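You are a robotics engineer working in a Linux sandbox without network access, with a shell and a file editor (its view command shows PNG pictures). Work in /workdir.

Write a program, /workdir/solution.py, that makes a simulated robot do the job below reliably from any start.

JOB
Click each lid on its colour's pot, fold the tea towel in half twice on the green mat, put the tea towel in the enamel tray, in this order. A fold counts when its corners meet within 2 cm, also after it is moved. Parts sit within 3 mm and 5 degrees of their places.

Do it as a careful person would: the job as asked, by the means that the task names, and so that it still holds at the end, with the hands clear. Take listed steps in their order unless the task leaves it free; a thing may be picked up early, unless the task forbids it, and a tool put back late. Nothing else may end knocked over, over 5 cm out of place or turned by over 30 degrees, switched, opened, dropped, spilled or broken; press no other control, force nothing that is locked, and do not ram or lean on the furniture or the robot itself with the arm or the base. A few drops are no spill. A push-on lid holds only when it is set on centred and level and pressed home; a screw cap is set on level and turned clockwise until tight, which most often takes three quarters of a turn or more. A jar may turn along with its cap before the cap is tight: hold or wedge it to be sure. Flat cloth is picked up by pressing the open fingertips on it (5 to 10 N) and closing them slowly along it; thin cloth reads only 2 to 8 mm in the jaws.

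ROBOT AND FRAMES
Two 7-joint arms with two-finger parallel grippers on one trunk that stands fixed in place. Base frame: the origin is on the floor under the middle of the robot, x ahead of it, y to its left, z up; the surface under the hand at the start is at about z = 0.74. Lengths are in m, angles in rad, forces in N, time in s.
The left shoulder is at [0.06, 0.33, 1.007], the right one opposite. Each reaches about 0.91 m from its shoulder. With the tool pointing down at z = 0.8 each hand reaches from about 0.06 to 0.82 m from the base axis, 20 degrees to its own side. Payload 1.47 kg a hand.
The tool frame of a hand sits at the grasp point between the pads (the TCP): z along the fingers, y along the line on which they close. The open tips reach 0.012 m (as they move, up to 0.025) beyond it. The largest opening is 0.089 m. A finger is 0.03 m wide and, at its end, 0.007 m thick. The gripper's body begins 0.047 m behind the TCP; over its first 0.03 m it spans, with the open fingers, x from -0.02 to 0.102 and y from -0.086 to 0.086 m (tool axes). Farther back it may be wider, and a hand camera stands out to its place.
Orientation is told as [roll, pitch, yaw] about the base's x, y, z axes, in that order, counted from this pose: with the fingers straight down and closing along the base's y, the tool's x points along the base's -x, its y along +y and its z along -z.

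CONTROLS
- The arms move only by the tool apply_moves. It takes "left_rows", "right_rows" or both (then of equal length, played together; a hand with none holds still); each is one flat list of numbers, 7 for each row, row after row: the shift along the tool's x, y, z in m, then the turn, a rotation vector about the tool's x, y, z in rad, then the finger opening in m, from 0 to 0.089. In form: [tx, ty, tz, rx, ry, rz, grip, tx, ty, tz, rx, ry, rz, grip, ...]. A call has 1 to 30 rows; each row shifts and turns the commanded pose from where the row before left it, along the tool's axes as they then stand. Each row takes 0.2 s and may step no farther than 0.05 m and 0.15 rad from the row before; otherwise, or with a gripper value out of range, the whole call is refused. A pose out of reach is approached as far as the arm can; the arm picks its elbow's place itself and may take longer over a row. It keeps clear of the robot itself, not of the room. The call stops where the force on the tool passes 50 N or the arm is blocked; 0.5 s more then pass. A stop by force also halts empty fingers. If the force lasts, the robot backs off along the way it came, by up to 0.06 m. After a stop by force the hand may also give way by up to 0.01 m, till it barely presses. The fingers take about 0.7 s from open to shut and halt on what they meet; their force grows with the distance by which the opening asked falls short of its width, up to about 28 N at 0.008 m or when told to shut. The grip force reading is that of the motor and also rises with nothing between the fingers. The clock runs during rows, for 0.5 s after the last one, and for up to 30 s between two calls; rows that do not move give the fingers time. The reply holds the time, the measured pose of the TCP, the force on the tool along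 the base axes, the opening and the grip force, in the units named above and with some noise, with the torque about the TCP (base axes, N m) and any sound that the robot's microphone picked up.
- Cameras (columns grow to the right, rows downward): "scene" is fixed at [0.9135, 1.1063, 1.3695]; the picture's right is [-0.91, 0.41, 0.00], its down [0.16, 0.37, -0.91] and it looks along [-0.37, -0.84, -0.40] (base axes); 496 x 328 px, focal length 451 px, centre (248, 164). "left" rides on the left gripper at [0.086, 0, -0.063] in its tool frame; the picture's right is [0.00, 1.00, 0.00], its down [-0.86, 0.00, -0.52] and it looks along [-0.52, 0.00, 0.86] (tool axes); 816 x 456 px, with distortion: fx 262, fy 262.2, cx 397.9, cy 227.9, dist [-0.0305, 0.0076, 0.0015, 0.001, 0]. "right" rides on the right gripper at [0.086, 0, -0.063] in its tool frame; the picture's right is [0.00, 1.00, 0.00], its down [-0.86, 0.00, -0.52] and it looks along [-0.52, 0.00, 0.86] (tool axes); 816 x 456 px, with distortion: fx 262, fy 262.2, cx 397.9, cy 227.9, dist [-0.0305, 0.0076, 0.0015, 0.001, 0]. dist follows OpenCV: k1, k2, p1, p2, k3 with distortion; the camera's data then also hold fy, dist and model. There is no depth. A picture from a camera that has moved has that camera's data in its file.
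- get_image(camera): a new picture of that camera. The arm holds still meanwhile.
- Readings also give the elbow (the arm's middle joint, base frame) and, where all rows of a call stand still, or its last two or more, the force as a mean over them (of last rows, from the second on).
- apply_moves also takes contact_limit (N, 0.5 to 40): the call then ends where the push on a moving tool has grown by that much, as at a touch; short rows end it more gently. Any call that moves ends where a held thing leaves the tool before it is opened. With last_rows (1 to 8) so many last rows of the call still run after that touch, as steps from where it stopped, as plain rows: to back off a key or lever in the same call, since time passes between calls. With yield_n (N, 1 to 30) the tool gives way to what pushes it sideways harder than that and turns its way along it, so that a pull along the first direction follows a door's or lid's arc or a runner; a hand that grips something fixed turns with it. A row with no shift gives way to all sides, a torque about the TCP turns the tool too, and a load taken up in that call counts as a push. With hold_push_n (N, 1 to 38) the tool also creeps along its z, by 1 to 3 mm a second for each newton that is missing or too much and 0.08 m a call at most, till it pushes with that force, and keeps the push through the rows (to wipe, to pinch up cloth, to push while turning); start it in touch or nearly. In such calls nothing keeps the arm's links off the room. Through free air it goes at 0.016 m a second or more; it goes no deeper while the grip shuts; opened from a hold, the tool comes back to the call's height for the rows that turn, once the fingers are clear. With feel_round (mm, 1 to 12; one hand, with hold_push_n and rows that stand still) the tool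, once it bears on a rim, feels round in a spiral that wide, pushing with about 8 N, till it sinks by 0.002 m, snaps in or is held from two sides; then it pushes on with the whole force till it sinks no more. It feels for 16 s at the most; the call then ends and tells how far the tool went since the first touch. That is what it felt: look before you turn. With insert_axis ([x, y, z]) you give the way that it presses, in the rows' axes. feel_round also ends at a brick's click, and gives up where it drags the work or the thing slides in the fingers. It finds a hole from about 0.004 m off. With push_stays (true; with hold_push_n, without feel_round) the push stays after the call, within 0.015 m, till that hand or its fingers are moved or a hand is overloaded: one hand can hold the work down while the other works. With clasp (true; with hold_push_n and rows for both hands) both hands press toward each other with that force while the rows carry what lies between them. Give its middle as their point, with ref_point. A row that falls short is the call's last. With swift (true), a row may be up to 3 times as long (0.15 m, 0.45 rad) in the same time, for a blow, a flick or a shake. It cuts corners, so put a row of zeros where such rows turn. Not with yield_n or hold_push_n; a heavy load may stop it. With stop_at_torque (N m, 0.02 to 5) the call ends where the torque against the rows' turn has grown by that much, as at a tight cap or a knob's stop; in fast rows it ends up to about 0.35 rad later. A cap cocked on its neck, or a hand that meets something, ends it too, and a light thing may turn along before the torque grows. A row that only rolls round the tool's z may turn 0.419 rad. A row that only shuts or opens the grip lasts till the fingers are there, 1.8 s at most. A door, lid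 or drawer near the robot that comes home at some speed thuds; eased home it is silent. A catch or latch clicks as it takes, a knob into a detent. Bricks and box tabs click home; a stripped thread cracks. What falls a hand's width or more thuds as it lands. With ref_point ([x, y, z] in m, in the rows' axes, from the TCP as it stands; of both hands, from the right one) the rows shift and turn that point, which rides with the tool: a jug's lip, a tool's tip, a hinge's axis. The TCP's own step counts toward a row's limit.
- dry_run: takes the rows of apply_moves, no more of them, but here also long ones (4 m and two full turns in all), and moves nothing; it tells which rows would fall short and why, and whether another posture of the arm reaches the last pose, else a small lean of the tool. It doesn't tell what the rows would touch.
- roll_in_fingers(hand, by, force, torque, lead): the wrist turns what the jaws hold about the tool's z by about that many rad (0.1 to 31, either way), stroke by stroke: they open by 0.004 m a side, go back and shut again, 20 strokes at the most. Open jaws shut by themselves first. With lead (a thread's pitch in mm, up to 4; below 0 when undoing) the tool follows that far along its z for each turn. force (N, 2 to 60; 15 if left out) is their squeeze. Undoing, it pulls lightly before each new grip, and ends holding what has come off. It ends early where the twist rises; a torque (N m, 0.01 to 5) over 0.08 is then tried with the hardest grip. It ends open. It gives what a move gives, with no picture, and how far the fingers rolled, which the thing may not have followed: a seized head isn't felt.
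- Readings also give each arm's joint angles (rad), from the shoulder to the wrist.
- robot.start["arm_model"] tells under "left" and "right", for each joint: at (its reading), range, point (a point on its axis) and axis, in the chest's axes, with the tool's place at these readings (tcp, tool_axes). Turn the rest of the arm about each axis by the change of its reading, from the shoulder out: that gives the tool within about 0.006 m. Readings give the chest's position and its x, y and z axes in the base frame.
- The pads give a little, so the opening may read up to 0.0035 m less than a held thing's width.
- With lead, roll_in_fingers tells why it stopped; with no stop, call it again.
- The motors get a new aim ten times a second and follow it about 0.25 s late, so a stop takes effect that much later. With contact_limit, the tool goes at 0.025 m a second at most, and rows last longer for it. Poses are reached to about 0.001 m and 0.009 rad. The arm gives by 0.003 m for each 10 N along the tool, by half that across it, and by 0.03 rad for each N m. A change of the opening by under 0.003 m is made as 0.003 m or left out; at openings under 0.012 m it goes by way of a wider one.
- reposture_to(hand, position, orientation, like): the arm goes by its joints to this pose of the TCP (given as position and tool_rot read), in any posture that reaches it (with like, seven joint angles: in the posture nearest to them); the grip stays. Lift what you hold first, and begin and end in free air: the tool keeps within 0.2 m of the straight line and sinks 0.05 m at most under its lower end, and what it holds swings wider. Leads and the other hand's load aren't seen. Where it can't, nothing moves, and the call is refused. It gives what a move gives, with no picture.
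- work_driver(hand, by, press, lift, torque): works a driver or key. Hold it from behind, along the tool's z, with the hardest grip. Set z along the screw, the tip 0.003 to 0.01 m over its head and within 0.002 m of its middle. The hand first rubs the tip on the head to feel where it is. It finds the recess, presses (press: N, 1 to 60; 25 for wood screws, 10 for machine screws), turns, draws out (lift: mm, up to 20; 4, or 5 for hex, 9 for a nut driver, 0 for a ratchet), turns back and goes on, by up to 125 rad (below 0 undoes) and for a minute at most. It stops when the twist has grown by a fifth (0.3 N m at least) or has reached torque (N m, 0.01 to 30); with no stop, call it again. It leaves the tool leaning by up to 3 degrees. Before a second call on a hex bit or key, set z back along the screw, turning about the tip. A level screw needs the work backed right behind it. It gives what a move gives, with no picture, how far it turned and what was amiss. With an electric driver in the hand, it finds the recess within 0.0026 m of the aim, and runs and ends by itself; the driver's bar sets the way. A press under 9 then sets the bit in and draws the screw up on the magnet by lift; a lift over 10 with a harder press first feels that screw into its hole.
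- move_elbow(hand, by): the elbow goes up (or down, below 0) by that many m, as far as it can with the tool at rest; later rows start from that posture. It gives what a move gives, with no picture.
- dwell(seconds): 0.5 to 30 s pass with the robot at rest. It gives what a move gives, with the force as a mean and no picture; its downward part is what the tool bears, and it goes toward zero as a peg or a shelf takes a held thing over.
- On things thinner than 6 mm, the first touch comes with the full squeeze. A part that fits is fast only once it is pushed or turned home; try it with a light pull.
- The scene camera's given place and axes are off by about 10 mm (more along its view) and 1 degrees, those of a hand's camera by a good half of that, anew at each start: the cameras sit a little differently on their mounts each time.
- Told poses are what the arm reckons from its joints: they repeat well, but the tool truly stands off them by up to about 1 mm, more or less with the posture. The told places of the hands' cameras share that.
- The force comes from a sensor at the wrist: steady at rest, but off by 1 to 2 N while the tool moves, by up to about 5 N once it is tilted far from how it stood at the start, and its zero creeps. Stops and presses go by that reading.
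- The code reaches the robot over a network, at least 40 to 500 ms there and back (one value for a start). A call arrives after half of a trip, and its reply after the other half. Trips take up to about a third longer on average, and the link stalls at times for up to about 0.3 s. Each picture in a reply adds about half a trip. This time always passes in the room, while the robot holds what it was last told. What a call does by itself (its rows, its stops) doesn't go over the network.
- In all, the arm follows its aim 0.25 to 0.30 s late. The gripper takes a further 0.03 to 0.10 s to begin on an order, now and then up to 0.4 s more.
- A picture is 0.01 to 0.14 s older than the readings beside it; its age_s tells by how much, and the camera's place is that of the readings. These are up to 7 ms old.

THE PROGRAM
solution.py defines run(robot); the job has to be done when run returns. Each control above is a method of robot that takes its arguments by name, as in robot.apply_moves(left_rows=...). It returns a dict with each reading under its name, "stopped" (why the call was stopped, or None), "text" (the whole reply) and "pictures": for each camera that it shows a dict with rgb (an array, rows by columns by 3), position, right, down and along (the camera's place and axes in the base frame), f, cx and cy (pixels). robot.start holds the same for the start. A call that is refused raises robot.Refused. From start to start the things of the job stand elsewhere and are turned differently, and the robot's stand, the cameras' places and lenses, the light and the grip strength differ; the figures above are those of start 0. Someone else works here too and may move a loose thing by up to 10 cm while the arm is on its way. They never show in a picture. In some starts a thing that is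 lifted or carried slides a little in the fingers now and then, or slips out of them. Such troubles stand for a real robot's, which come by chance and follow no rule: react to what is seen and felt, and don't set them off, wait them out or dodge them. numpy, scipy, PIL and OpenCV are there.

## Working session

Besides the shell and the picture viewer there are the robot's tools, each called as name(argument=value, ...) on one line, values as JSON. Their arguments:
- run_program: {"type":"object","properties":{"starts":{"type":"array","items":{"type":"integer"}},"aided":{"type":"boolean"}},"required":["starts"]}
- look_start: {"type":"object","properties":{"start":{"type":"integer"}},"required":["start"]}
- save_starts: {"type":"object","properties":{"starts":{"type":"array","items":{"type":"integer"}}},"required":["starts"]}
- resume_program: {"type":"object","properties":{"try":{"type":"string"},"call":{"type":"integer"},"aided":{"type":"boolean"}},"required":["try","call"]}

Start 0 reads:
time_s: 0.0
left_position: [0.3995, 0.2334, 1.0815]
left_tool_rot: [0.0, -0.002, 0.0]
left_wrist_force: [0.0, 0.0, 0.0]
left_ft_torque: [0.0, 0.0, 0.0]
left_finger_gap: 0.0888
left_gripper_force: 0.0
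left_joint angles: [1.456, -0.728, -0.801, 2.093, -0.499, 1.6, -2.358]
left_elbow: [0.0781, 0.5009, 1.2499]
right_position: [0.4561, -0.08, 1.0317]
right_tool_rot: [0.0, -0.002, 0.002]
right_wrist_force: [0.0, 0.0, 0.0]
right_ft_torque: [0.0, 0.0, 0.0]
right_finger_gap: 0.0888
right_gripper_force: 0.0
right_joint angles: [0.469, -0.038, 0.093, 1.897, 0.003, 1.281, -2.581]
right_elbow: [0.0949, -0.3072, 1.3021]
chest position: [0.0001, -0.0, 1.007]
chest axes: [[1.0, 0.0004, 0.0], [-0.0004, 1.0, 0.0], [0.0, 0.0, 1.0]]
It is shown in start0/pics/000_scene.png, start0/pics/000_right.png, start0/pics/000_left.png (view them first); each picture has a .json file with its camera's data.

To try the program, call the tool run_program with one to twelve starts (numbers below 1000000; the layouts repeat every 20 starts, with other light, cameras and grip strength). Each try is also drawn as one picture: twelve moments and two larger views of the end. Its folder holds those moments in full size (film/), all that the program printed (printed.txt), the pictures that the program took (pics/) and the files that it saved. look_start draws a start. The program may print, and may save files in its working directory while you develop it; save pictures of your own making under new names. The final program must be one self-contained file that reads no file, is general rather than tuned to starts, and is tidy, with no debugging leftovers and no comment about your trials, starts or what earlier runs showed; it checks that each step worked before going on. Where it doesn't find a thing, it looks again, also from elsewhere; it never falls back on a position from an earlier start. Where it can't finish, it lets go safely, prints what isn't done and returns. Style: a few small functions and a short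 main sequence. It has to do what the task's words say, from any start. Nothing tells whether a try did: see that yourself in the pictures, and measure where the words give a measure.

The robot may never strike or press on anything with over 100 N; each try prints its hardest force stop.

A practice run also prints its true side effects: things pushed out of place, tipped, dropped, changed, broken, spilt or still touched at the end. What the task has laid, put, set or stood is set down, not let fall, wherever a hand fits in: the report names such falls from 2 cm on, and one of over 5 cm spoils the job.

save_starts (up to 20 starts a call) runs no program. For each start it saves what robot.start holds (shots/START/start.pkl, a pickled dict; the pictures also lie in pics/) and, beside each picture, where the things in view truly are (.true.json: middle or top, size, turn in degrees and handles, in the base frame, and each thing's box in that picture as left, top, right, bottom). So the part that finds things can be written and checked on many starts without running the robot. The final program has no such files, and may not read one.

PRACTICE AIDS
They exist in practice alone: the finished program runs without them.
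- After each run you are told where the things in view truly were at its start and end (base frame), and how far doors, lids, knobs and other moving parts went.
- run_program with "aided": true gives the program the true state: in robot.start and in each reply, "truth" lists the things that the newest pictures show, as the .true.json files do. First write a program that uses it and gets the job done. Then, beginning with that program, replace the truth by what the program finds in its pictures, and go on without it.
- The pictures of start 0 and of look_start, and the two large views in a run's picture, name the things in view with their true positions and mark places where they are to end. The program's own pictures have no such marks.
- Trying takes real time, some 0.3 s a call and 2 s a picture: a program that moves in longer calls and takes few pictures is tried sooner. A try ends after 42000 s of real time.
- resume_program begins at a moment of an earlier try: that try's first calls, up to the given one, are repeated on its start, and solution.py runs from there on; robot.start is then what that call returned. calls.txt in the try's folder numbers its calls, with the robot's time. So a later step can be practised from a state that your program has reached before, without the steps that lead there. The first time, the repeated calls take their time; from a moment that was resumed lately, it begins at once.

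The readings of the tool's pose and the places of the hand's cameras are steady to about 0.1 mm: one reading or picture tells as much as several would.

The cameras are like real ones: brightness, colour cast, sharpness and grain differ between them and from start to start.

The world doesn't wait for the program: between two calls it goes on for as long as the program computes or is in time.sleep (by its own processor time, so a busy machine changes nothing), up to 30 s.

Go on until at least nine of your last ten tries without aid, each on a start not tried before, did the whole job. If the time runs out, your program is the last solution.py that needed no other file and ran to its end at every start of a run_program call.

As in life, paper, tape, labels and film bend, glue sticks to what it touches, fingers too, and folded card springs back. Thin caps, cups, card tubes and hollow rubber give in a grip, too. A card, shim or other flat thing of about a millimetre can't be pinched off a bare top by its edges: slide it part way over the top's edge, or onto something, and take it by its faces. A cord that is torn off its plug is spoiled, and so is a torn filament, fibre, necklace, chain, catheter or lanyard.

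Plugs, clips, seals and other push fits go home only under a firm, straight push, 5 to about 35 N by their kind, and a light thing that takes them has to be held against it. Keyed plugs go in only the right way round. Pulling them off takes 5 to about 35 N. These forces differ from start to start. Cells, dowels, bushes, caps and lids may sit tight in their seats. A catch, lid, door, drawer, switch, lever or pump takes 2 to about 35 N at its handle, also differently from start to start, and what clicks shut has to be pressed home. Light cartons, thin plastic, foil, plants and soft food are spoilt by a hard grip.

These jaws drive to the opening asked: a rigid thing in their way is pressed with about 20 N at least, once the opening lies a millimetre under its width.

```bash
cd /workdir; ls -laR . | head -50; cat start0/pics/*.json; nproc; free -g; python3 -c "import numpy, scipy, cv2, PIL; print(numpy.__version__, scipy.__version__, cv2.__version__, PIL.__version__)"
```

```text
.:
total 16
drwxr-xr-x  4 agent agent 4096 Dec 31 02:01 .
drwxr-xr-x 22 root  root  4096 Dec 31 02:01 ..
drwxr-xr-x  2 agent agent 4096 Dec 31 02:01 pics
drwxr-xr-x  3 agent agent 4096 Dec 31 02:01 start0

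./pics:
total 8
drwxr-xr-x 2 agent agent 4096 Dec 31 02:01 .
drwxr-xr-x 4 agent agent 4096 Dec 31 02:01 ..

./start0:
total 12
drwxr-xr-x 3 agent agent 4096 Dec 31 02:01 .
drwxr-xr-x 4 agent agent 4096 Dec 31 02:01 ..
drwxr-xr-x 2 agent agent 4096 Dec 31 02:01 pics

./start0/pics:
total 1276
drwxr-xr-x 2 agent agent   4096 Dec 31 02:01 .
drwxr-xr-x 3 agent agent   4096 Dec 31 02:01 ..
-rw-r--r-- 1 agent agent    270 Jan  1  1970 000_left.json
-rw-r--r-- 1 agent agent 563497 Jan  1  1970 000_left.png
-rw-r--r-- 1 agent agent    273 Jan  1  1970 000_right.json
-rw-r--r-- 1 agent agent 465542 Jan  1  1970 000_right.png
-rw-r--r-- 1 agent agent    197 Jan  1  1970 000_scene.json
-rw-r--r-- 1 agent agent 250824 Jan  1  1970 000_scene.png
{"position": [0.312, 0.233, 1.1442], "right": [0.0001, 1.0, 0.0005], "down": [0.8552, -0.0003, 0.5182], "along": [0.5182, 0.0003, -0.8552], "f": 262.0, "cx": 397.9, "cy": 227.9, "fy": 262.2, "dist": [-0.0305, 0.0076, 0.0015, 0.001, 0], "model": "radial", "age_s": 0.039}{"position": [0.3697, -0.0797, 1.095], "right": [-0.0005, 1.0, -0.0001], "down": [0.8551, 0.0004, 0.5185], "along": [0.5185, 0.0002, -0.8551], "f": 262.0, "cx": 397.9, "cy": 227.9, "fy": 262.2, "dist": [-0.0305, 0.0076, 0.0015, 0.001, 0], "model": "radial", "age_s": 0.047}{"position": [0.9135, 1.1063, 1.3695], "right": [-0.9141, 0.4054, 0.0], "down": [0.1638, 0.3694, -0.9147], "along": [-0.3708, -0.8362, -0.404], "f": 450.6, "cx": 248.0, "cy": 164.0, "age_s": 0.022}2
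               total        used        free      shared  buff/cache   available
Mem:               3           0           3           0           0           3
Swap:              0           0           0
2.3.5 1.16.1 4.12.0 12.3.0
```

View /workdir/start0/pics/000_scene.png

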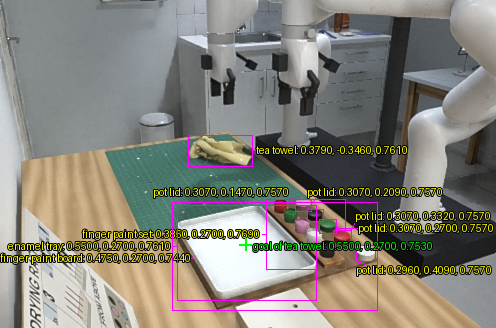

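View /workdir/start0/pics/000_right.png

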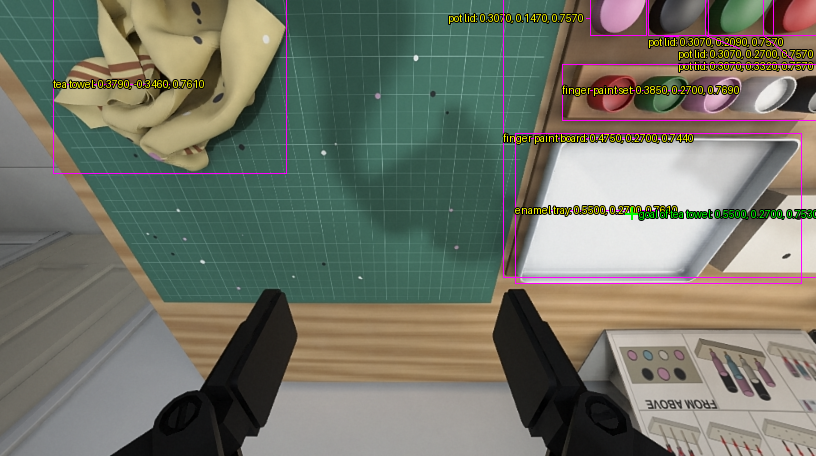

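View /workdir/start0/pics/000_left.png

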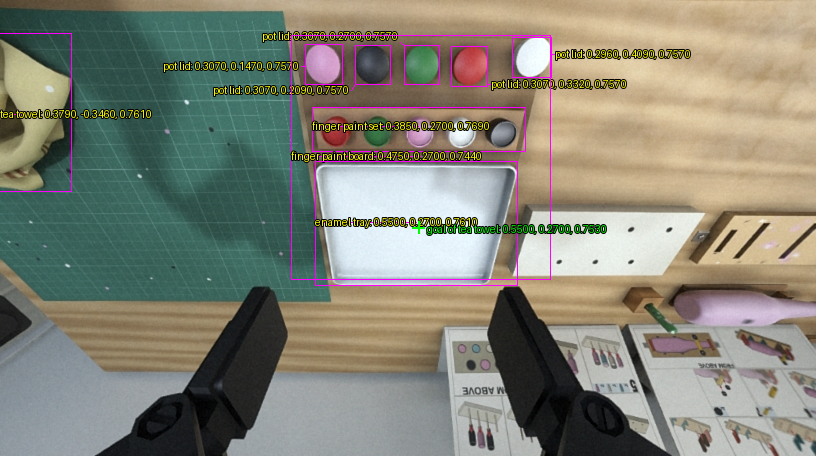

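save_starts(starts=[0,1,2,3,4,5,6,7,8,9,10,11,12,13,14,15,16,17,18,19])

```text
shots/0: start.pkl, pics/000_scene.true.json, pics/000_right.true.json, pics/000_left.true.json
shots/1: start.pkl, pics/000_scene.true.json, pics/000_right.true.json, pics/000_left.true.json
shots/2: start.pkl, pics/000_scene.true.json, pics/000_right.true.json, pics/000_left.true.json
shots/3: start.pkl, pics/000_scene.true.json, pics/000_right.true.json, pics/000_left.true.json
shots/4: start.pkl, pics/000_scene.true.json, pics/000_right.true.json, pics/000_left.true.json
shots/5: start.pkl, pics/000_scene.true.json, pics/000_right.true.json, pics/000_left.true.json
shots/6: start.pkl, pics/000_scene.true.json, pics/000_right.true.json, pics/000_left.true.json
shots/7: start.pkl, pics/000_scene.true.json, pics/000_right.true.json, pics/000_left.true.json
shots/8: start.pkl, pics/000_scene.true.json, pics/000_right.true.json, pics/000_left.true.json
shots/9: start.pkl, pics/000_scene.true.json, pics/000_right.true.json, pics/000_left.true.json
shots/10: start.pkl, pics/000_scene.true.json, pics/000_right.true.json, pics/000_left.true.json
shots/11: start.pkl, pics/000_scene.true.json, pics/000_right.true.json, pics/000_left.true.json
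shots/12: start.pkl, pics/000_scene.true.json, pics/000_right.true.json, pics/000_left.true.json
shots/13: start.pkl, pics/000_scene.true.json, pics/000_right.true.json, pics/000_left.true.json
shots/14: start.pkl, pics/000_scene.true.json, pics/000_right.true.json, pics/000_left.true.json
shots/15: start.pkl, pics/000_scene.true.json, pics/000_right.true.json, pics/000_left.true.json
shots/16: start.pkl, pics/000_scene.true.json, pics/000_right.true.json, pics/000_left.true.json
shots/17: start.pkl, pics/000_scene.true.json, pics/000_right.true.json, pics/000_left.true.json
shots/18: start.pkl, pics/000_scene.true.json, pics/000_right.true.json, pics/000_left.true.json
shots/19: start.pkl, pics/000_scene.true.json, pics/000_right.true.json, pics/000_left.true.json
```

```bash
cd /workdir; ls -R shots/0; cat shots/0/pics/000_scene.true.json; echo; cat shots/0/pics/000_right.true.json; python3 -c "
import pickle
d=pickle.load(open('shots/0/start.pkl','rb'))
for k,v in d.items():
    if k=='pictures':
        for c,p in v.items():
            print(c,{a:(b if a!='rgb' else b.shape) for a,b in p.items()})
    else: print(k,repr(v))
"
```

```text
shots/0:
pics
start.pkl

shots/0/pics:
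000_left.json
000_left.png
000_left.true.json
000_right.json
000_right.png
000_right.true.json
000_scene.json
000_scene.png
000_scene.true.json
{"time_s": 0.0, "things": [{"name": "pot lid", "centre": [0.307, 0.209, 0.757], "size": [0.042, 0.042, 0.016], "yaw": -90.0, "tilt": 0, "foot_top_z": [0.749, 0.765], "box": [307, 209, 323, 221]}, {"name": "pot lid", "centre": [0.296, 0.409, 0.757], "size": [0.042, 0.042, 0.016], "yaw": -54.0, "tilt": 0, "foot_top_z": [0.749, 0.765], "box": [356, 245, 375, 261]}, {"name": "pot lid", "centre": [0.307, 0.147, 0.757], "size": [0.042, 0.042, 0.016], "yaw": -90.0, "tilt": 0, "foot_top_z": [0.749, 0.765], "box": [295, 199, 311, 211]}, {"name": "pot lid", "centre": [0.307, 0.27, 0.757], "size": [0.042, 0.042, 0.016], "yaw": -90.0, "tilt": 0, "foot_top_z": [0.749, 0.765], "box": [319, 219, 336, 233]}, {"name": "pot lid", "centre": [0.307, 0.332, 0.757], "size": [0.042, 0.042, 0.016], "yaw": -90.0, "tilt": 0, "foot_top_z": [0.749, 0.765], "box": [333, 230, 351, 245]}, {"name": "tea towel", "centre": [0.379, -0.346, 0.761], "corners": [[0.265, -0.348, 0.761], [0.397, -0.486, 0.756], [0.48, -0.362, 0.755], [0.322, -0.202, 0.741]], "top_z": 0.803, "own_corners": [[0.412, -0.306, 0.741], [0.424, -0.482, 0.745], [0.39, -0.353, 0.796], [0.312, -0.227, 0.741]], "lies_open": 0.25, "box": [188, 135, 252, 166]}, {"name": "green mat", "top": [0.5, -0.22, 0.74], "size": [0.64, 0.5], "yaw": 90.0}, {"name": "enamel tray", "top": [0.55, 0.27, 0.753], "size": [0.29, 0.224], "yaw": -90.0}, {"name": "finger paint set", "centre": [0.385, 0.27, 0.769], "size": [0.29, 0.056, 0.04], "yaw": -90.0, "tilt": 0, "foot_top_z": [0.749, 0.789], "box": [266, 199, 345, 269]}, {"name": "finger paint board", "centre": [0.475, 0.27, 0.744], "size": [0.32, 0.4, 0.009], "yaw":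 -90.0, "tilt": 0, "foot_top_z": [0.74, 0.749], "box": [172, 202, 377, 310]}, {"name": "enamel tray", "centre": [0.55, 0.27, 0.761], "size": [0.3, 0.235, 0.025], "yaw": -90.0, "tilt": 0, "foot_top_z": [0.749, 0.774], "box": [177, 205, 316, 300]}]}
{"time_s": 0.0, "things": [{"name": "pot lid", "centre": [0.307, 0.209, 0.757], "size": [0.042, 0.042, 0.016], "yaw": -90.0, "tilt": 0, "foot_top_z": [0.749, 0.765], "box": [648, -2, 708, 35]}, {"name": "pot lid", "centre": [0.296, 0.409, 0.757], "size": [0.042, 0.042, 0.016], "yaw": -54.0, "tilt": 0, "foot_top_z": [0.749, 0.765]}, {"name": "pot lid", "centre": [0.307, 0.147, 0.757], "size": [0.042, 0.042, 0.016], "yaw": -90.0, "tilt": 0, "foot_top_z": [0.749, 0.765], "box": [590, -3, 646, 35]}, {"name": "pot lid", "centre": [0.307, 0.27, 0.757], "size": [0.042, 0.042, 0.016], "yaw": -90.0, "tilt": 0, "foot_top_z": [0.749, 0.765], "box": [705, -4, 773, 35]}, {"name": "pot lid", "centre": [0.307, 0.332, 0.757], "size": [0.042, 0.042, 0.016], "yaw": -90.0, "tilt": 0, "foot_top_z": [0.749, 0.765], "box": [763, -6, 823, 35]}, {"name": "tea towel", "centre": [0.379, -0.346, 0.761], "corners": [[0.265, -0.348, 0.761], [0.397, -0.486, 0.756], [0.48, -0.362, 0.755], [0.322, -0.202, 0.741]], "top_z": 0.803, "own_corners": [[0.412, -0.306, 0.741], [0.424, -0.482, 0.745], [0.39, -0.353, 0.796], [0.312, -0.227, 0.741]], "lies_open": 0.25, "box": [53, -4, 286, 173]}, {"name": "green mat", "top": [0.5, -0.22, 0.74], "size": [0.64, 0.5], "yaw": 90.0}, {"name": "enamel tray", "top": [0.55, 0.27, 0.753], "size": [0.29, 0.224], "yaw": -90.0}, {"name": "finger paint set", "centre": [0.385, 0.27, 0.769], "size": [0.29, 0.056, 0.04], "yaw": -90.0, "tilt": 0, "foot_top_z": [0.749, 0.789], "box": [562, 64, 819, 120]}, {"name": "finger paint board", "centre":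 [0.475, 0.27, 0.744], "size": [0.32, 0.4, 0.009], "yaw": -90.0, "tilt": 0, "foot_top_z": [0.74, 0.749], "box": [503, -6, 823, 277]}, {"name": "enamel tray", "centre": [0.55, 0.27, 0.761], "size": [0.3, 0.235, 0.025], "yaw": -90.0, "tilt": 0, "foot_top_z": [0.749, 0.774], "box": [515, 133, 801, 283]}]}stopped None
text 'time_s: 0.0\nleft_position: [0.3995, 0.2334, 1.0815]\nleft_tool_rot: [0.0, -0.002, 0.0]\nleft_wrist_force: [0.0, 0.0, 0.0]\nleft_ft_torque: [0.0, 0.0, 0.0]\nleft_finger_gap: 0.0888\nleft_gripper_force: 0.0\nleft_joint angles: [1.456, -0.728, -0.801, 2.093, -0.499, 1.6, -2.358]\nleft_elbow: [0.0781, 0.5009, 1.2499]\nright_position: [0.4561, -0.08, 1.0317]\nright_tool_rot: [0.0, -0.002, 0.002]\nright_wrist_force: [0.0, 0.0, 0.0]\nright_ft_torque: [0.0, 0.0, 0.0]\nright_finger_gap: 0.0888\nright_gripper_force: 0.0\nright_joint angles: [0.469, -0.038, 0.093, 1.897, 0.003, 1.281, -2.581]\nright_elbow: [0.0949, -0.3072, 1.3021]\nchest position: [0.0001, -0.0, 1.007]\nchest axes: [[1.0, 0.0004, 0.0], [-0.0004, 1.0, 0.0], [0.0, 0.0, 1.0]]'
time_s 0.0
left_position [0.3995, 0.2334, 1.0815]
left_tool_rot [0.0, -0.002, 0.0]
left_wrist_force [0.0, 0.0, 0.0]
left_ft_torque [0.0, 0.0, 0.0]
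left_finger_gap 0.0888
left_gripper_force 0.0
left_joint angles [1.456, -0.728, -0.801, 2.093, -0.499, 1.6, -2.358]
left_elbow [0.0781, 0.5009, 1.2499]
right_position [0.4561, -0.08, 1.0317]
right_tool_rot [0.0, -0.002, 0.002]
right_wrist_force [0.0, 0.0, 0.0]
right_ft_torque [0.0, 0.0, 0.0]
right_finger_gap 0.0888
right_gripper_force 0.0
right_joint angles [0.469, -0.038, 0.093, 1.897, 0.003, 1.281, -2.581]
right_elbow [0.0949, -0.3072, 1.3021]
chest position [0.0001, -0.0, 1.007]
chest axes [[1.0, 0.0004, 0.0], [-0.0004, 1.0, 0.0], [0.0, 0.0, 1.0]]
scene {'position': array([0.9135, 1.1063, 1.3695]), 'right': array([-0.9141,  0.4054,  0.    ]), 'down': array([ 0.1638,  0.3694, -0.9147]), 'along': array([-0.3708, -0.8362, -0.404 ]), 'f': 450.6, 'cx': 248.0, 'cy': 164.0, 'age_s': 0.022, 'rgb': (328, 496, 3)}
right {'position': array([ 0.3697, -0.0797,  1.095 ]), 'right': array([-5.e-04,  1.e+00, -1.e-04]), 'down': array([8.551e-01, 4.000e-04, 5.185e-01]), 'along': array([ 5.185e-01,  2.000e-04, -8.551e-01]), 'f': 262.0, 'cx': 397.9, 'cy': 227.9, 'fy': 262.2, 'dist': array([-0.0305,  0.0076,  0.0015,  0.001 ,  0.    ]), 'model': 'radial', 'age_s': 0.047, 'rgb': (456, 816, 3)}
left {'position': array([0.312 , 0.233 , 1.1442]), 'right': array([1.e-04, 1.e+00, 5.e-04]), 'down': array([ 8.552e-01, -3.000e-04,  5.182e-01]), 'along': array([ 5.182e-01,  3.000e-04, -8.552e-01]), 'f': 262.0, 'cx': 397.9, 'cy': 227.9, 'fy': 262.2, 'dist': array([-0.0305,  0.0076,  0.0015,  0.001 ,  0.    ]), 'model': 'radial', 'age_s': 0.039, 'rgb': (456, 816, 3)}
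arm_model {'left': {'at': [1.45578, -0.72763, -0.80093, 2.0923, -0.49934, 1.59959, -2.35777], 'range': [[-3.05433, 3.05433], [-2.02458, 2.05949], [-3.05433, 3.05433], [-0.05236, 3.15905], [-3.05433, 3.05433], [-1.65806, 3.10669], [-3.05433, 3.05433]], 'point': [[0.06, 0.33, 0.0], [0.06, 0.33, 0.0], [0.0376, 0.5236, 0.2188], [0.0782, 0.5008, 0.2431], [0.3455, 0.2868, 0.3212], [0.3455, 0.2868, 0.3212], [0.3994, 0.2332, 0.2242]], 'axis': [[0.0, 0.0, -1.0], [0.9934, 0.1148, 0.0], [0.0764, -0.6607, -0.7468], [0.6299, 0.6126, -0.4775], [-0.7082, 0.7054, -0.0293], [0.7057, 0.7085, 0.0012], [-0.0012, -0.0006, 1.0]], 'slides': [False, False, False, False, False, False, False], 'tcp': [0.3996, 0.2333, 0.0744], 'tool_axes': [[-1.0, -0.0004, -0.0012], [-0.0004, 1.0, 0.0006], [0.0012, 0.0006, -1.0]]}, 'right': {'at': [0.46984, -0.0377, 0.0918, 1.89735, 0.00262, 1.28037, -2.58187], 'range': [[-3.05433, 3.05433], [-2.02458, 2.05949], [-3.05433, 3.05433], [-0.05236, 3.15905], [-3.05433, 3.05433], [-1.65806, 3.10669], [-3.05433, 3.05433]], 'point': [[0.06, -0.33, 0.0], [0.06, -0.33, 0.0], [0.0502, -0.335, 0.2928], [0.0946, -0.307, 0.2948], [0.3912, -0.1205, 0.2714], [0.3912, -0.1205, 0.2714], [0.4557, -0.0801, 0.1745]], 'axis': [[0.0, 0.0, 1.0], [-0.4528, 0.8916, 0.0], [-0.0335, -0.017, 0.9993], [-0.5325, 0.8464, -0.0034], [0.8118, 0.5096, -0.285], [-0.5319, 0.8468, -0.0009], [0.0016, -0.0001, -1.0]], 'slides': [False, False, False, False, False, False, False], 'tcp': [0.4559, -0.0801, 0.0247], 'tool_axes': [[-1.0, -0.0011, -0.0016], [-0.0011, 1.0, -0.0001], [0.0016, -0.0001, -1.0]]}}
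```

```bash
cd /workdir; mkdir -p dev; cat > dev/mont.py <<'E'
import pickle, numpy as np, cv2, json
for cam,sc,cols in (('scene',1,4),('left',0.6,4),('right',0.6,4)):
    ims=[]
    for s in range(20):
        d=pickle.load(open(f'shots/{s}/start.pkl','rb'))
        im=d['pictures'][cam]['rgb'] if 'pictures' in d else d[cam]['rgb']
        im=cv2.resize(im,None,fx=sc,fy=sc,interpolation=cv2.INTER_AREA)
        im=np.ascontiguousarray(im[:,:,::-1])
        cv2.putText(im,str(s),(5,20),0,0.7,(0,0,255),2)
        ims.append(im)
    rows=[np.hstack(ims[i:i+cols]) for i in range(0,20,cols)]
    cv2.imwrite(f'dev/m_{cam}.png',np.vstack(rows))
for s in range(20):
    t={}
    for cam in ('scene','left','right'):
        for th in json.load(open(f'shots/{s}/pics/000_{cam}.true.json'))['things']:
            th.pop('box',None)
            t[json.dumps(th)]=th
    d=pickle.load(open(f'shots/{s}/start.pkl','rb'))
    print('---',s,d['left_position'],d['right_position'],d['chest position'],d['chest axes'][0], d['pictures']['scene']['position'])
    print('  lids',[ (th['centre'][0],th['centre'][1]) for th in t.values() if th['name']=='pot lid'], set(tuple(th['size']) for th in t.values() if th['name']=='pot lid'))
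    for th in t.values():
        if th['name']=='pot lid': continue
        if th['name']=='tea towel': print('  towel',th['centre'],th['top_z'],th['lies_open'])
        else: print('  ',th['name'],th.get('centre',th.get('top')),th['size'],th['yaw'])
E
python3 dev/mont.py
```

```text
--- 0 [0.3995, 0.2334, 1.0815] [0.4561, -0.08, 1.0317] [0.0001, -0.0, 1.007] [1.0, 0.0004, 0.0] [0.9135 1.1063 1.3695]
  lids [(0.307, 0.209), (0.296, 0.409), (0.307, 0.147), (0.307, 0.27), (0.307, 0.332)] {(0.042, 0.042, 0.016)}
  towel [0.379, -0.346, 0.761] 0.803 0.25
   green mat [0.5, -0.22, 0.74] [0.64, 0.5] 90.0
   enamel tray [0.55, 0.27, 0.753] [0.29, 0.224] -90.0
   finger paint set [0.385, 0.27, 0.769] [0.29, 0.056, 0.04] -90.0
   finger paint board [0.475, 0.27, 0.744] [0.32, 0.4, 0.009] -90.0
   enamel tray [0.55, 0.27, 0.761] [0.3, 0.235, 0.025] -90.0
--- 1 [0.3966, 0.2377, 1.0445] [0.3867, -0.0625, 1.0563] [-0.0002, 0.0001, 1.0069] [1.0, 0.0, 0.0] [ 0.9137 -1.0056  1.1114]
  lids [(0.407, 0.208), (0.39, 0.431), (0.364, 0.133), (0.407, 0.27), (0.407, 0.332)] {(0.042, 0.042, 0.016)}
  towel [0.472, -0.37, 0.763] 0.807 0.25
   green mat [0.6, -0.22, 0.74] [0.64, 0.5] 90.0
   enamel tray [0.65, 0.27, 0.753] [0.29, 0.224] -90.0
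   finger paint set [0.485, 0.27, 0.769] [0.29, 0.056, 0.04] -90.0
   finger paint board [0.575, 0.27, 0.744] [0.32, 0.4, 0.009] -90.0
   enamel tray [0.65, 0.27, 0.761] [0.3, 0.235, 0.025] -90.0
--- 2 [0.4572, 0.2495, 1.0496] [0.4182, -0.1978, 1.0774] [-0.0001, -0.0002, 1.007] [1.0, 0.0004, 0.0] [0.6825 1.2177 1.2366]
  lids [(0.307, 0.159), (0.283, 0.376), (0.307, 0.097), (0.307, 0.22), (0.307, 0.282)] {(0.042, 0.042, 0.016)}
  towel [0.378, -0.464, 0.759] 0.806 0.3
   green mat [0.5, -0.27, 0.74] [0.64, 0.5] 90.0
   enamel tray [0.55, 0.22, 0.753] [0.29, 0.224] -90.0
   finger paint set [0.385, 0.22, 0.769] [0.29, 0.056, 0.04] -90.0
   finger paint board [0.475, 0.22, 0.744] [0.32, 0.4, 0.009] -90.0
   enamel tray [0.55, 0.22, 0.761] [0.3, 0.235, 0.025] -90.0
   drying rack [0.58, 0.565, 0.754] [0.3, 0.14, 0.028] -90.0
--- 3 [0.4352, 0.3155, 1.0499] [0.4566, -0.0767, 1.001] [-0.0001, 0.0001, 1.0069] [1.0, 0.0004, 0.0] [ 0.6701 -1.05    1.1828]
  lids [(0.357, 0.209), (0.337, 0.433), (0.324, 0.128), (0.357, 0.27), (0.357, 0.332)] {(0.042, 0.042, 0.016)}
  towel [0.414, -0.411, 0.76] 0.799 0.28
   green mat [0.55, -0.22, 0.74] [0.64, 0.5] 90.0
   enamel tray [0.6, 0.27, 0.753] [0.29, 0.224] -90.0
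   finger paint set [0.435, 0.27, 0.769] [0.29, 0.056, 0.04] -90.0
   finger paint board [0.525, 0.27, 0.744] [0.32, 0.4, 0.009] -90.0
   enamel tray [0.6, 0.27, 0.761] [0.3, 0.235, 0.025] -90.0
--- 4 [0.4562, 0.2776, 1.0124] [0.4524, -0.0981, 1.0338] [-0.0001, 0.0, 1.007] [1.0, 0.0004, 0.0] [ 0.7023 -1.0088  1.2379]
  lids [(0.307, 0.209), (0.276, 0.415), (0.308, 0.125), (0.307, 0.27), (0.268, 0.331)] {(0.042, 0.042, 0.016)}
  towel [0.384, -0.417, 0.762] 0.81 0.28
   green mat [0.5, -0.22, 0.74] [0.64, 0.5] 90.0
   enamel tray [0.55, 0.27, 0.753] [0.29, 0.224] -90.0
   finger paint set [0.385, 0.27, 0.769] [0.29, 0.056, 0.04] -90.0
   finger paint board [0.475, 0.27, 0.744] [0.32, 0.4, 0.009] -90.0
   enamel tray [0.55, 0.27, 0.761] [0.3, 0.235, 0.025] -90.0
   drying rack [0.58, 0.615, 0.754] [0.3, 0.14, 0.028] -90.0
--- 5 [0.4135, 0.3384, 1.0491] [0.4604, -0.0452, 1.0261] [0.0, 0.0, 1.0072] [1.0, 0.0, 0.0] [ 0.6315 -0.9903  1.2302]
  lids [(0.357, 0.258), (0.332, 0.445), (0.364, 0.15), (0.357, 0.32), (0.357, 0.382)] {(0.042, 0.042, 0.016)}
  towel [0.392, -0.35, 0.759] 0.799 0.29
   green mat [0.55, -0.17, 0.74] [0.64, 0.5] 90.0
   enamel tray [0.6, 0.32, 0.753] [0.29, 0.224] -90.0
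   finger paint set [0.435, 0.32, 0.769] [0.29, 0.056, 0.04] -90.0
   finger paint board [0.525, 0.32, 0.744] [0.32, 0.4, 0.009] -90.0
   enamel tray [0.6, 0.32, 0.761] [0.3, 0.235, 0.025] -90.0
--- 6 [0.0917, 0.7295, 1.0743] [0.4628, -0.0063, 1.0648] [0.0001, 0.0, 1.007] [1.0, 0.0, 0.0] [0.7472 1.1197 1.348 ]
  lids [(0.307, 0.308), (0.292, 0.534), (0.32, 0.232), (0.307, 0.37), (0.293, 0.451)] {(0.042, 0.042, 0.016)}
  towel [0.357, -0.312, 0.76] 0.803 0.29
   green mat [0.5, -0.12, 0.74] [0.64, 0.5] 90.0
   enamel tray [0.55, 0.37, 0.753] [0.29, 0.224] -90.0
--- 7 [0.4001, 0.232, 1.0704] [0.3862, -0.0631, 1.0506] [-0.0, 0.0001, 1.007] [1.0, 0.0004, 0.0] [0.8795 0.8589 1.2356]
  lids [(0.457, 0.259), (0.457, 0.443), (0.426, 0.163), (0.457, 0.32), (0.457, 0.382)] {(0.042, 0.042, 0.016)}
  towel [0.53, -0.377, 0.761] 0.8 0.25
   green mat [0.65, -0.17, 0.74] [0.64, 0.5] 90.0
   enamel tray [0.7, 0.32, 0.753] [0.29, 0.224] -90.0
   finger paint set [0.535, 0.32, 0.769] [0.29, 0.056, 0.04] -90.0
   finger paint board [0.625, 0.32, 0.744] [0.32, 0.4, 0.009] -90.0
   enamel tray [0.7, 0.32, 0.761] [0.3, 0.235, 0.025] -90.0
--- 8 [0.3034, 0.648, 1.0462] [0.4504, -0.105, 1.0127] [0.0, 0.0001, 1.007] [1.0, 0.0, 0.0] [ 0.52   -1.0583  1.161 ]
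  lids [(0.307, 0.208), (0.307, 0.393), (0.275, 0.11), (0.307, 0.27), (0.282, 0.331)] {(0.042, 0.042, 0.016)}
  towel [0.368, -0.378, 0.761] 0.812 0.27
   green mat [0.5, -0.22, 0.74] [0.64, 0.5] 90.0
   enamel tray [0.55, 0.27, 0.753] [0.29, 0.224] -90.0
   drying rack [0.58, 0.615, 0.754] [0.3, 0.14, 0.028] -90.0
--- 9 [0.4528, 0.0968, 1.0383] [0.4168, -0.2015, 1.017] [0.0001, 0.0001, 1.0071] [1.0, 0.0004, 0.0] [0.9265 0.7548 1.1204]
  lids [(0.407, 0.109), (0.407, 0.293), (0.382, 0.009), (0.407, 0.17), (0.407, 0.232)] {(0.042, 0.042, 0.016)}
  towel [0.476, -0.511, 0.762] 0.811 0.27
   green mat [0.6, -0.32, 0.74] [0.64, 0.5] 90.0
   enamel tray [0.65, 0.17, 0.753] [0.29, 0.224] -90.0
   finger paint set [0.485, 0.17, 0.769] [0.29, 0.056, 0.04] -90.0
   finger paint board [0.575, 0.17, 0.744] [0.32, 0.4, 0.009] -90.0
   enamel tray [0.65, 0.17, 0.761] [0.3, 0.235, 0.025] -90.0
--- 10 [0.4502, 0.3898, 1.0209] [0.5131, -0.096, 1.017] [0.0, 0.0002, 1.0071] [1.0, 0.0004, 0.0] [0.1537 0.9132 1.0453]
  lids [(0.457, 0.259), (0.42, 0.47), (0.417, 0.177), (0.457, 0.32), (0.457, 0.382)] {(0.042, 0.042, 0.016)}
  towel [0.505, -0.336, 0.76] 0.804 0.28
   green mat [0.65, -0.17, 0.74] [0.64, 0.5] 90.0
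   enamel tray [0.7, 0.32, 0.753] [0.29, 0.224] -90.0
   finger paint set [0.535, 0.32, 0.769] [0.29, 0.056, 0.04] -90.0
   finger paint board [0.625, 0.32, 0.744] [0.32, 0.4, 0.009] -90.0
   enamel tray [0.7, 0.32, 0.761] [0.3, 0.235, 0.025] -90.0
--- 11 [0.4894, 0.4513, 1.0663] [0.462, 0.0214, 1.063] [0.0001, -0.0001, 1.0071] [1.0, 0.0004, 0.0] [0.8862 0.8887 1.0456]
  lids [(0.357, 0.309), (0.315, 0.496), (0.318, 0.23), (0.357, 0.37), (0.357, 0.432)] {(0.042, 0.042, 0.016)}
  towel [0.414, -0.301, 0.761] 0.809 0.31
   green mat [0.55, -0.12, 0.74] [0.64, 0.5] 90.0
   enamel tray [0.6, 0.37, 0.753] [0.29, 0.224] -90.0
   finger paint set [0.435, 0.37, 0.769] [0.29, 0.056, 0.04] -90.0
   finger paint board [0.525, 0.37, 0.744] [0.32, 0.4, 0.009] -90.0
   enamel tray [0.6, 0.37, 0.761] [0.3, 0.235, 0.025] -90.0
   drying rack [0.63, 0.715, 0.754] [0.3, 0.14, 0.028] -90.0
--- 12 [0.4302, 0.3161, 1.0252] [0.4487, -0.1126, 1.0367] [-0.0, -0.0, 1.0069] [1.0, 0.0, 0.0] [0.5657 0.9222 1.0522]
  lids [(0.307, 0.208), (0.277, 0.426), (0.31, 0.1), (0.266, 0.275), (0.307, 0.332)] {(0.042, 0.042, 0.016)}
  towel [0.362, -0.399, 0.76] 0.797 0.26
   green mat [0.5, -0.22, 0.74] [0.64, 0.5] 90.0
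   enamel tray [0.55, 0.27, 0.753] [0.29, 0.224] -90.0
   finger paint set [0.385, 0.27, 0.769] [0.29, 0.056, 0.04] -90.0
   finger paint board [0.475, 0.27, 0.744] [0.32, 0.4, 0.009] -90.0
   enamel tray [0.55, 0.27, 0.761] [0.3, 0.235, 0.025] -90.0
   drying rack [0.58, 0.615, 0.754] [0.3, 0.14, 0.028] -90.0
--- 13 [0.4688, 0.3631, 1.0074] [0.3817, -0.0867, 1.0704] [-0.0, -0.0, 1.007] [1.0, 0.0, 0.0] [ 0.9088 -0.9481  1.1572]
  lids [(0.307, 0.208), (0.307, 0.393), (0.307, 0.147), (0.307, 0.27), (0.307, 0.332)] {(0.042, 0.042, 0.016)}
  towel [0.386, -0.353, 0.761] 0.801 0.24
   green mat [0.5, -0.22, 0.74] [0.64, 0.5] 90.0
   enamel tray [0.55, 0.27, 0.753] [0.29, 0.224] -90.0
   finger paint set [0.385, 0.27, 0.769] [0.29, 0.056, 0.04] -90.0
   finger paint board [0.475, 0.27, 0.744] [0.32, 0.4, 0.009] -90.0
   enamel tray [0.55, 0.27, 0.761] [0.3, 0.235, 0.025] -90.0
   drying rack [0.58, 0.615, 0.754] [0.3, 0.14, 0.028] -90.0
--- 14 [0.3976, 0.2377, 1.0958] [0.3794, -0.0983, 1.0931] [0.0001, 0.0, 1.0071] [1.0, 0.0004, 0.0] [1.1059 0.856  1.2108]
  lids [(0.557, 0.259), (0.554, 0.477), (0.557, 0.197), (0.557, 0.32), (0.557, 0.382)] {(0.042, 0.042, 0.016)}
  towel [0.632, -0.327, 0.759] 0.802 0.3
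   green mat [0.75, -0.17, 0.74] [0.64, 0.5] 90.0
   enamel tray [0.8, 0.32, 0.753] [0.29, 0.224] -90.0
   finger paint set [0.635, 0.32, 0.769] [0.29, 0.056, 0.04] -90.0
--- 15 [0.3865, 0.2542, 1.0545] [0.3774, -0.1045, 1.0737] [-0.0, -0.0, 1.0071] [1.0, 0.0, 0.0] [ 0.8992 -1.3177  1.3364]
  lids [(0.373, 0.193), (0.316, 0.415), (0.366, 0.114), (0.357, 0.27), (0.357, 0.332)] {(0.042, 0.042, 0.016)}
  towel [0.418, -0.406, 0.762] 0.81 0.24
   green mat [0.55, -0.22, 0.74] [0.64, 0.5] 90.0
   enamel tray [0.6, 0.27, 0.753] [0.29, 0.224] -90.0
   finger paint set [0.435, 0.27, 0.769] [0.29, 0.056, 0.04] -90.0
   finger paint board [0.525, 0.27, 0.744] [0.32, 0.4, 0.009] -90.0
   enamel tray [0.6, 0.27, 0.761] [0.3, 0.235, 0.025] -90.0
--- 16 [0.4539, 0.448, 1.0268] [0.4615, -0.0375, 1.0357] [-0.0, 0.0001, 1.0069] [1.0, 0.0004, 0.0] [ 0.4517 -1.0403  1.1026]
  lids [(0.357, 0.259), (0.332, 0.473), (0.357, 0.197), (0.357, 0.32), (0.357, 0.382)] {(0.042, 0.042, 0.016)}
  towel [0.432, -0.355, 0.762] 0.82 0.24
   green mat [0.55, -0.17, 0.74] [0.64, 0.5] 90.0
   enamel tray [0.6, 0.32, 0.753] [0.29, 0.224] -90.0
   finger paint set [0.435, 0.32, 0.769] [0.29, 0.056, 0.04] -90.0
   finger paint board [0.525, 0.32, 0.744] [0.32, 0.4, 0.009] -90.0
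   enamel tray [0.6, 0.32, 0.761] [0.3, 0.235, 0.025] -90.0
   drying rack [0.63, 0.665, 0.754] [0.3, 0.14, 0.028] -90.0
--- 17 [0.2901, 0.6577, 0.9994] [0.5004, -0.0707, 1.0317] [0.0001, 0.0002, 1.007] [1.0, 0.0004, 0.0] [ 0.85   -0.8916  1.2958]
  lids [(0.257, 0.208), (0.261, 0.44), (0.247, 0.117), (0.257, 0.27), (0.257, 0.332)] {(0.042, 0.042, 0.016)}
  towel [0.331, -0.399, 0.759] 0.804 0.25
   green mat [0.45, -0.22, 0.74] [0.64, 0.5] 90.0
   enamel tray [0.5, 0.27, 0.753] [0.29, 0.224] -90.0
   drying rack [0.53, 0.615, 0.754] [0.3, 0.14, 0.028] -90.0
   enamel tray [0.5, 0.27, 0.761] [0.3, 0.235, 0.025] -90.0
--- 18 [0.4401, 0.4484, 1.0884] [0.4612, 0.0351, 1.0389] [0.0, -0.0, 1.007] [1.0, 0.0, 0.0] [0.3711 1.0041 1.2003]
  lids [(0.307, 0.308), (0.277, 0.537), (0.3, 0.203), (0.307, 0.37), (0.307, 0.432)] {(0.042, 0.042, 0.016)}
  towel [0.359, -0.274, 0.76] 0.8 0.25
   green mat [0.5, -0.12, 0.74] [0.64, 0.5] 90.0
   enamel tray [0.55, 0.37, 0.753] [0.29, 0.224] -90.0
   finger paint set [0.385, 0.37, 0.769] [0.29, 0.056, 0.04] -90.0
   finger paint board [0.475, 0.37, 0.744] [0.32, 0.4, 0.009] -90.0
   enamel tray [0.55, 0.37, 0.761] [0.3, 0.235, 0.025] -90.0
   drying rack [0.58, 0.715, 0.754] [0.3, 0.14, 0.028] -90.0
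--- 19 [0.4301, 0.3166, 1.0471] [0.4544, -0.087, 1.012] [-0.0001, 0.0, 1.0068] [1.0, 0.0004, 0.0] [0.8459 0.7825 1.1535]
  lids [(0.307, 0.209), (0.307, 0.393), (0.3, 0.1), (0.307, 0.27), (0.307, 0.332)] {(0.042, 0.042, 0.016)}
  towel [0.388, -0.426, 0.759] 0.806 0.26
   green mat [0.5, -0.22, 0.74] [0.64, 0.5] 90.0
   enamel tray [0.55, 0.27, 0.753] [0.29, 0.224] -90.0
   finger paint set [0.385, 0.27, 0.769] [0.29, 0.056, 0.04] -90.0
   finger paint board [0.475, 0.27, 0.744] [0.32, 0.4, 0.009] -90.0
   enamel tray [0.55, 0.27, 0.761] [0.3, 0.235, 0.025] -90.0
   drying rack [0.58, 0.615, 0.754] [0.3, 0.14, 0.028] -90.0
```

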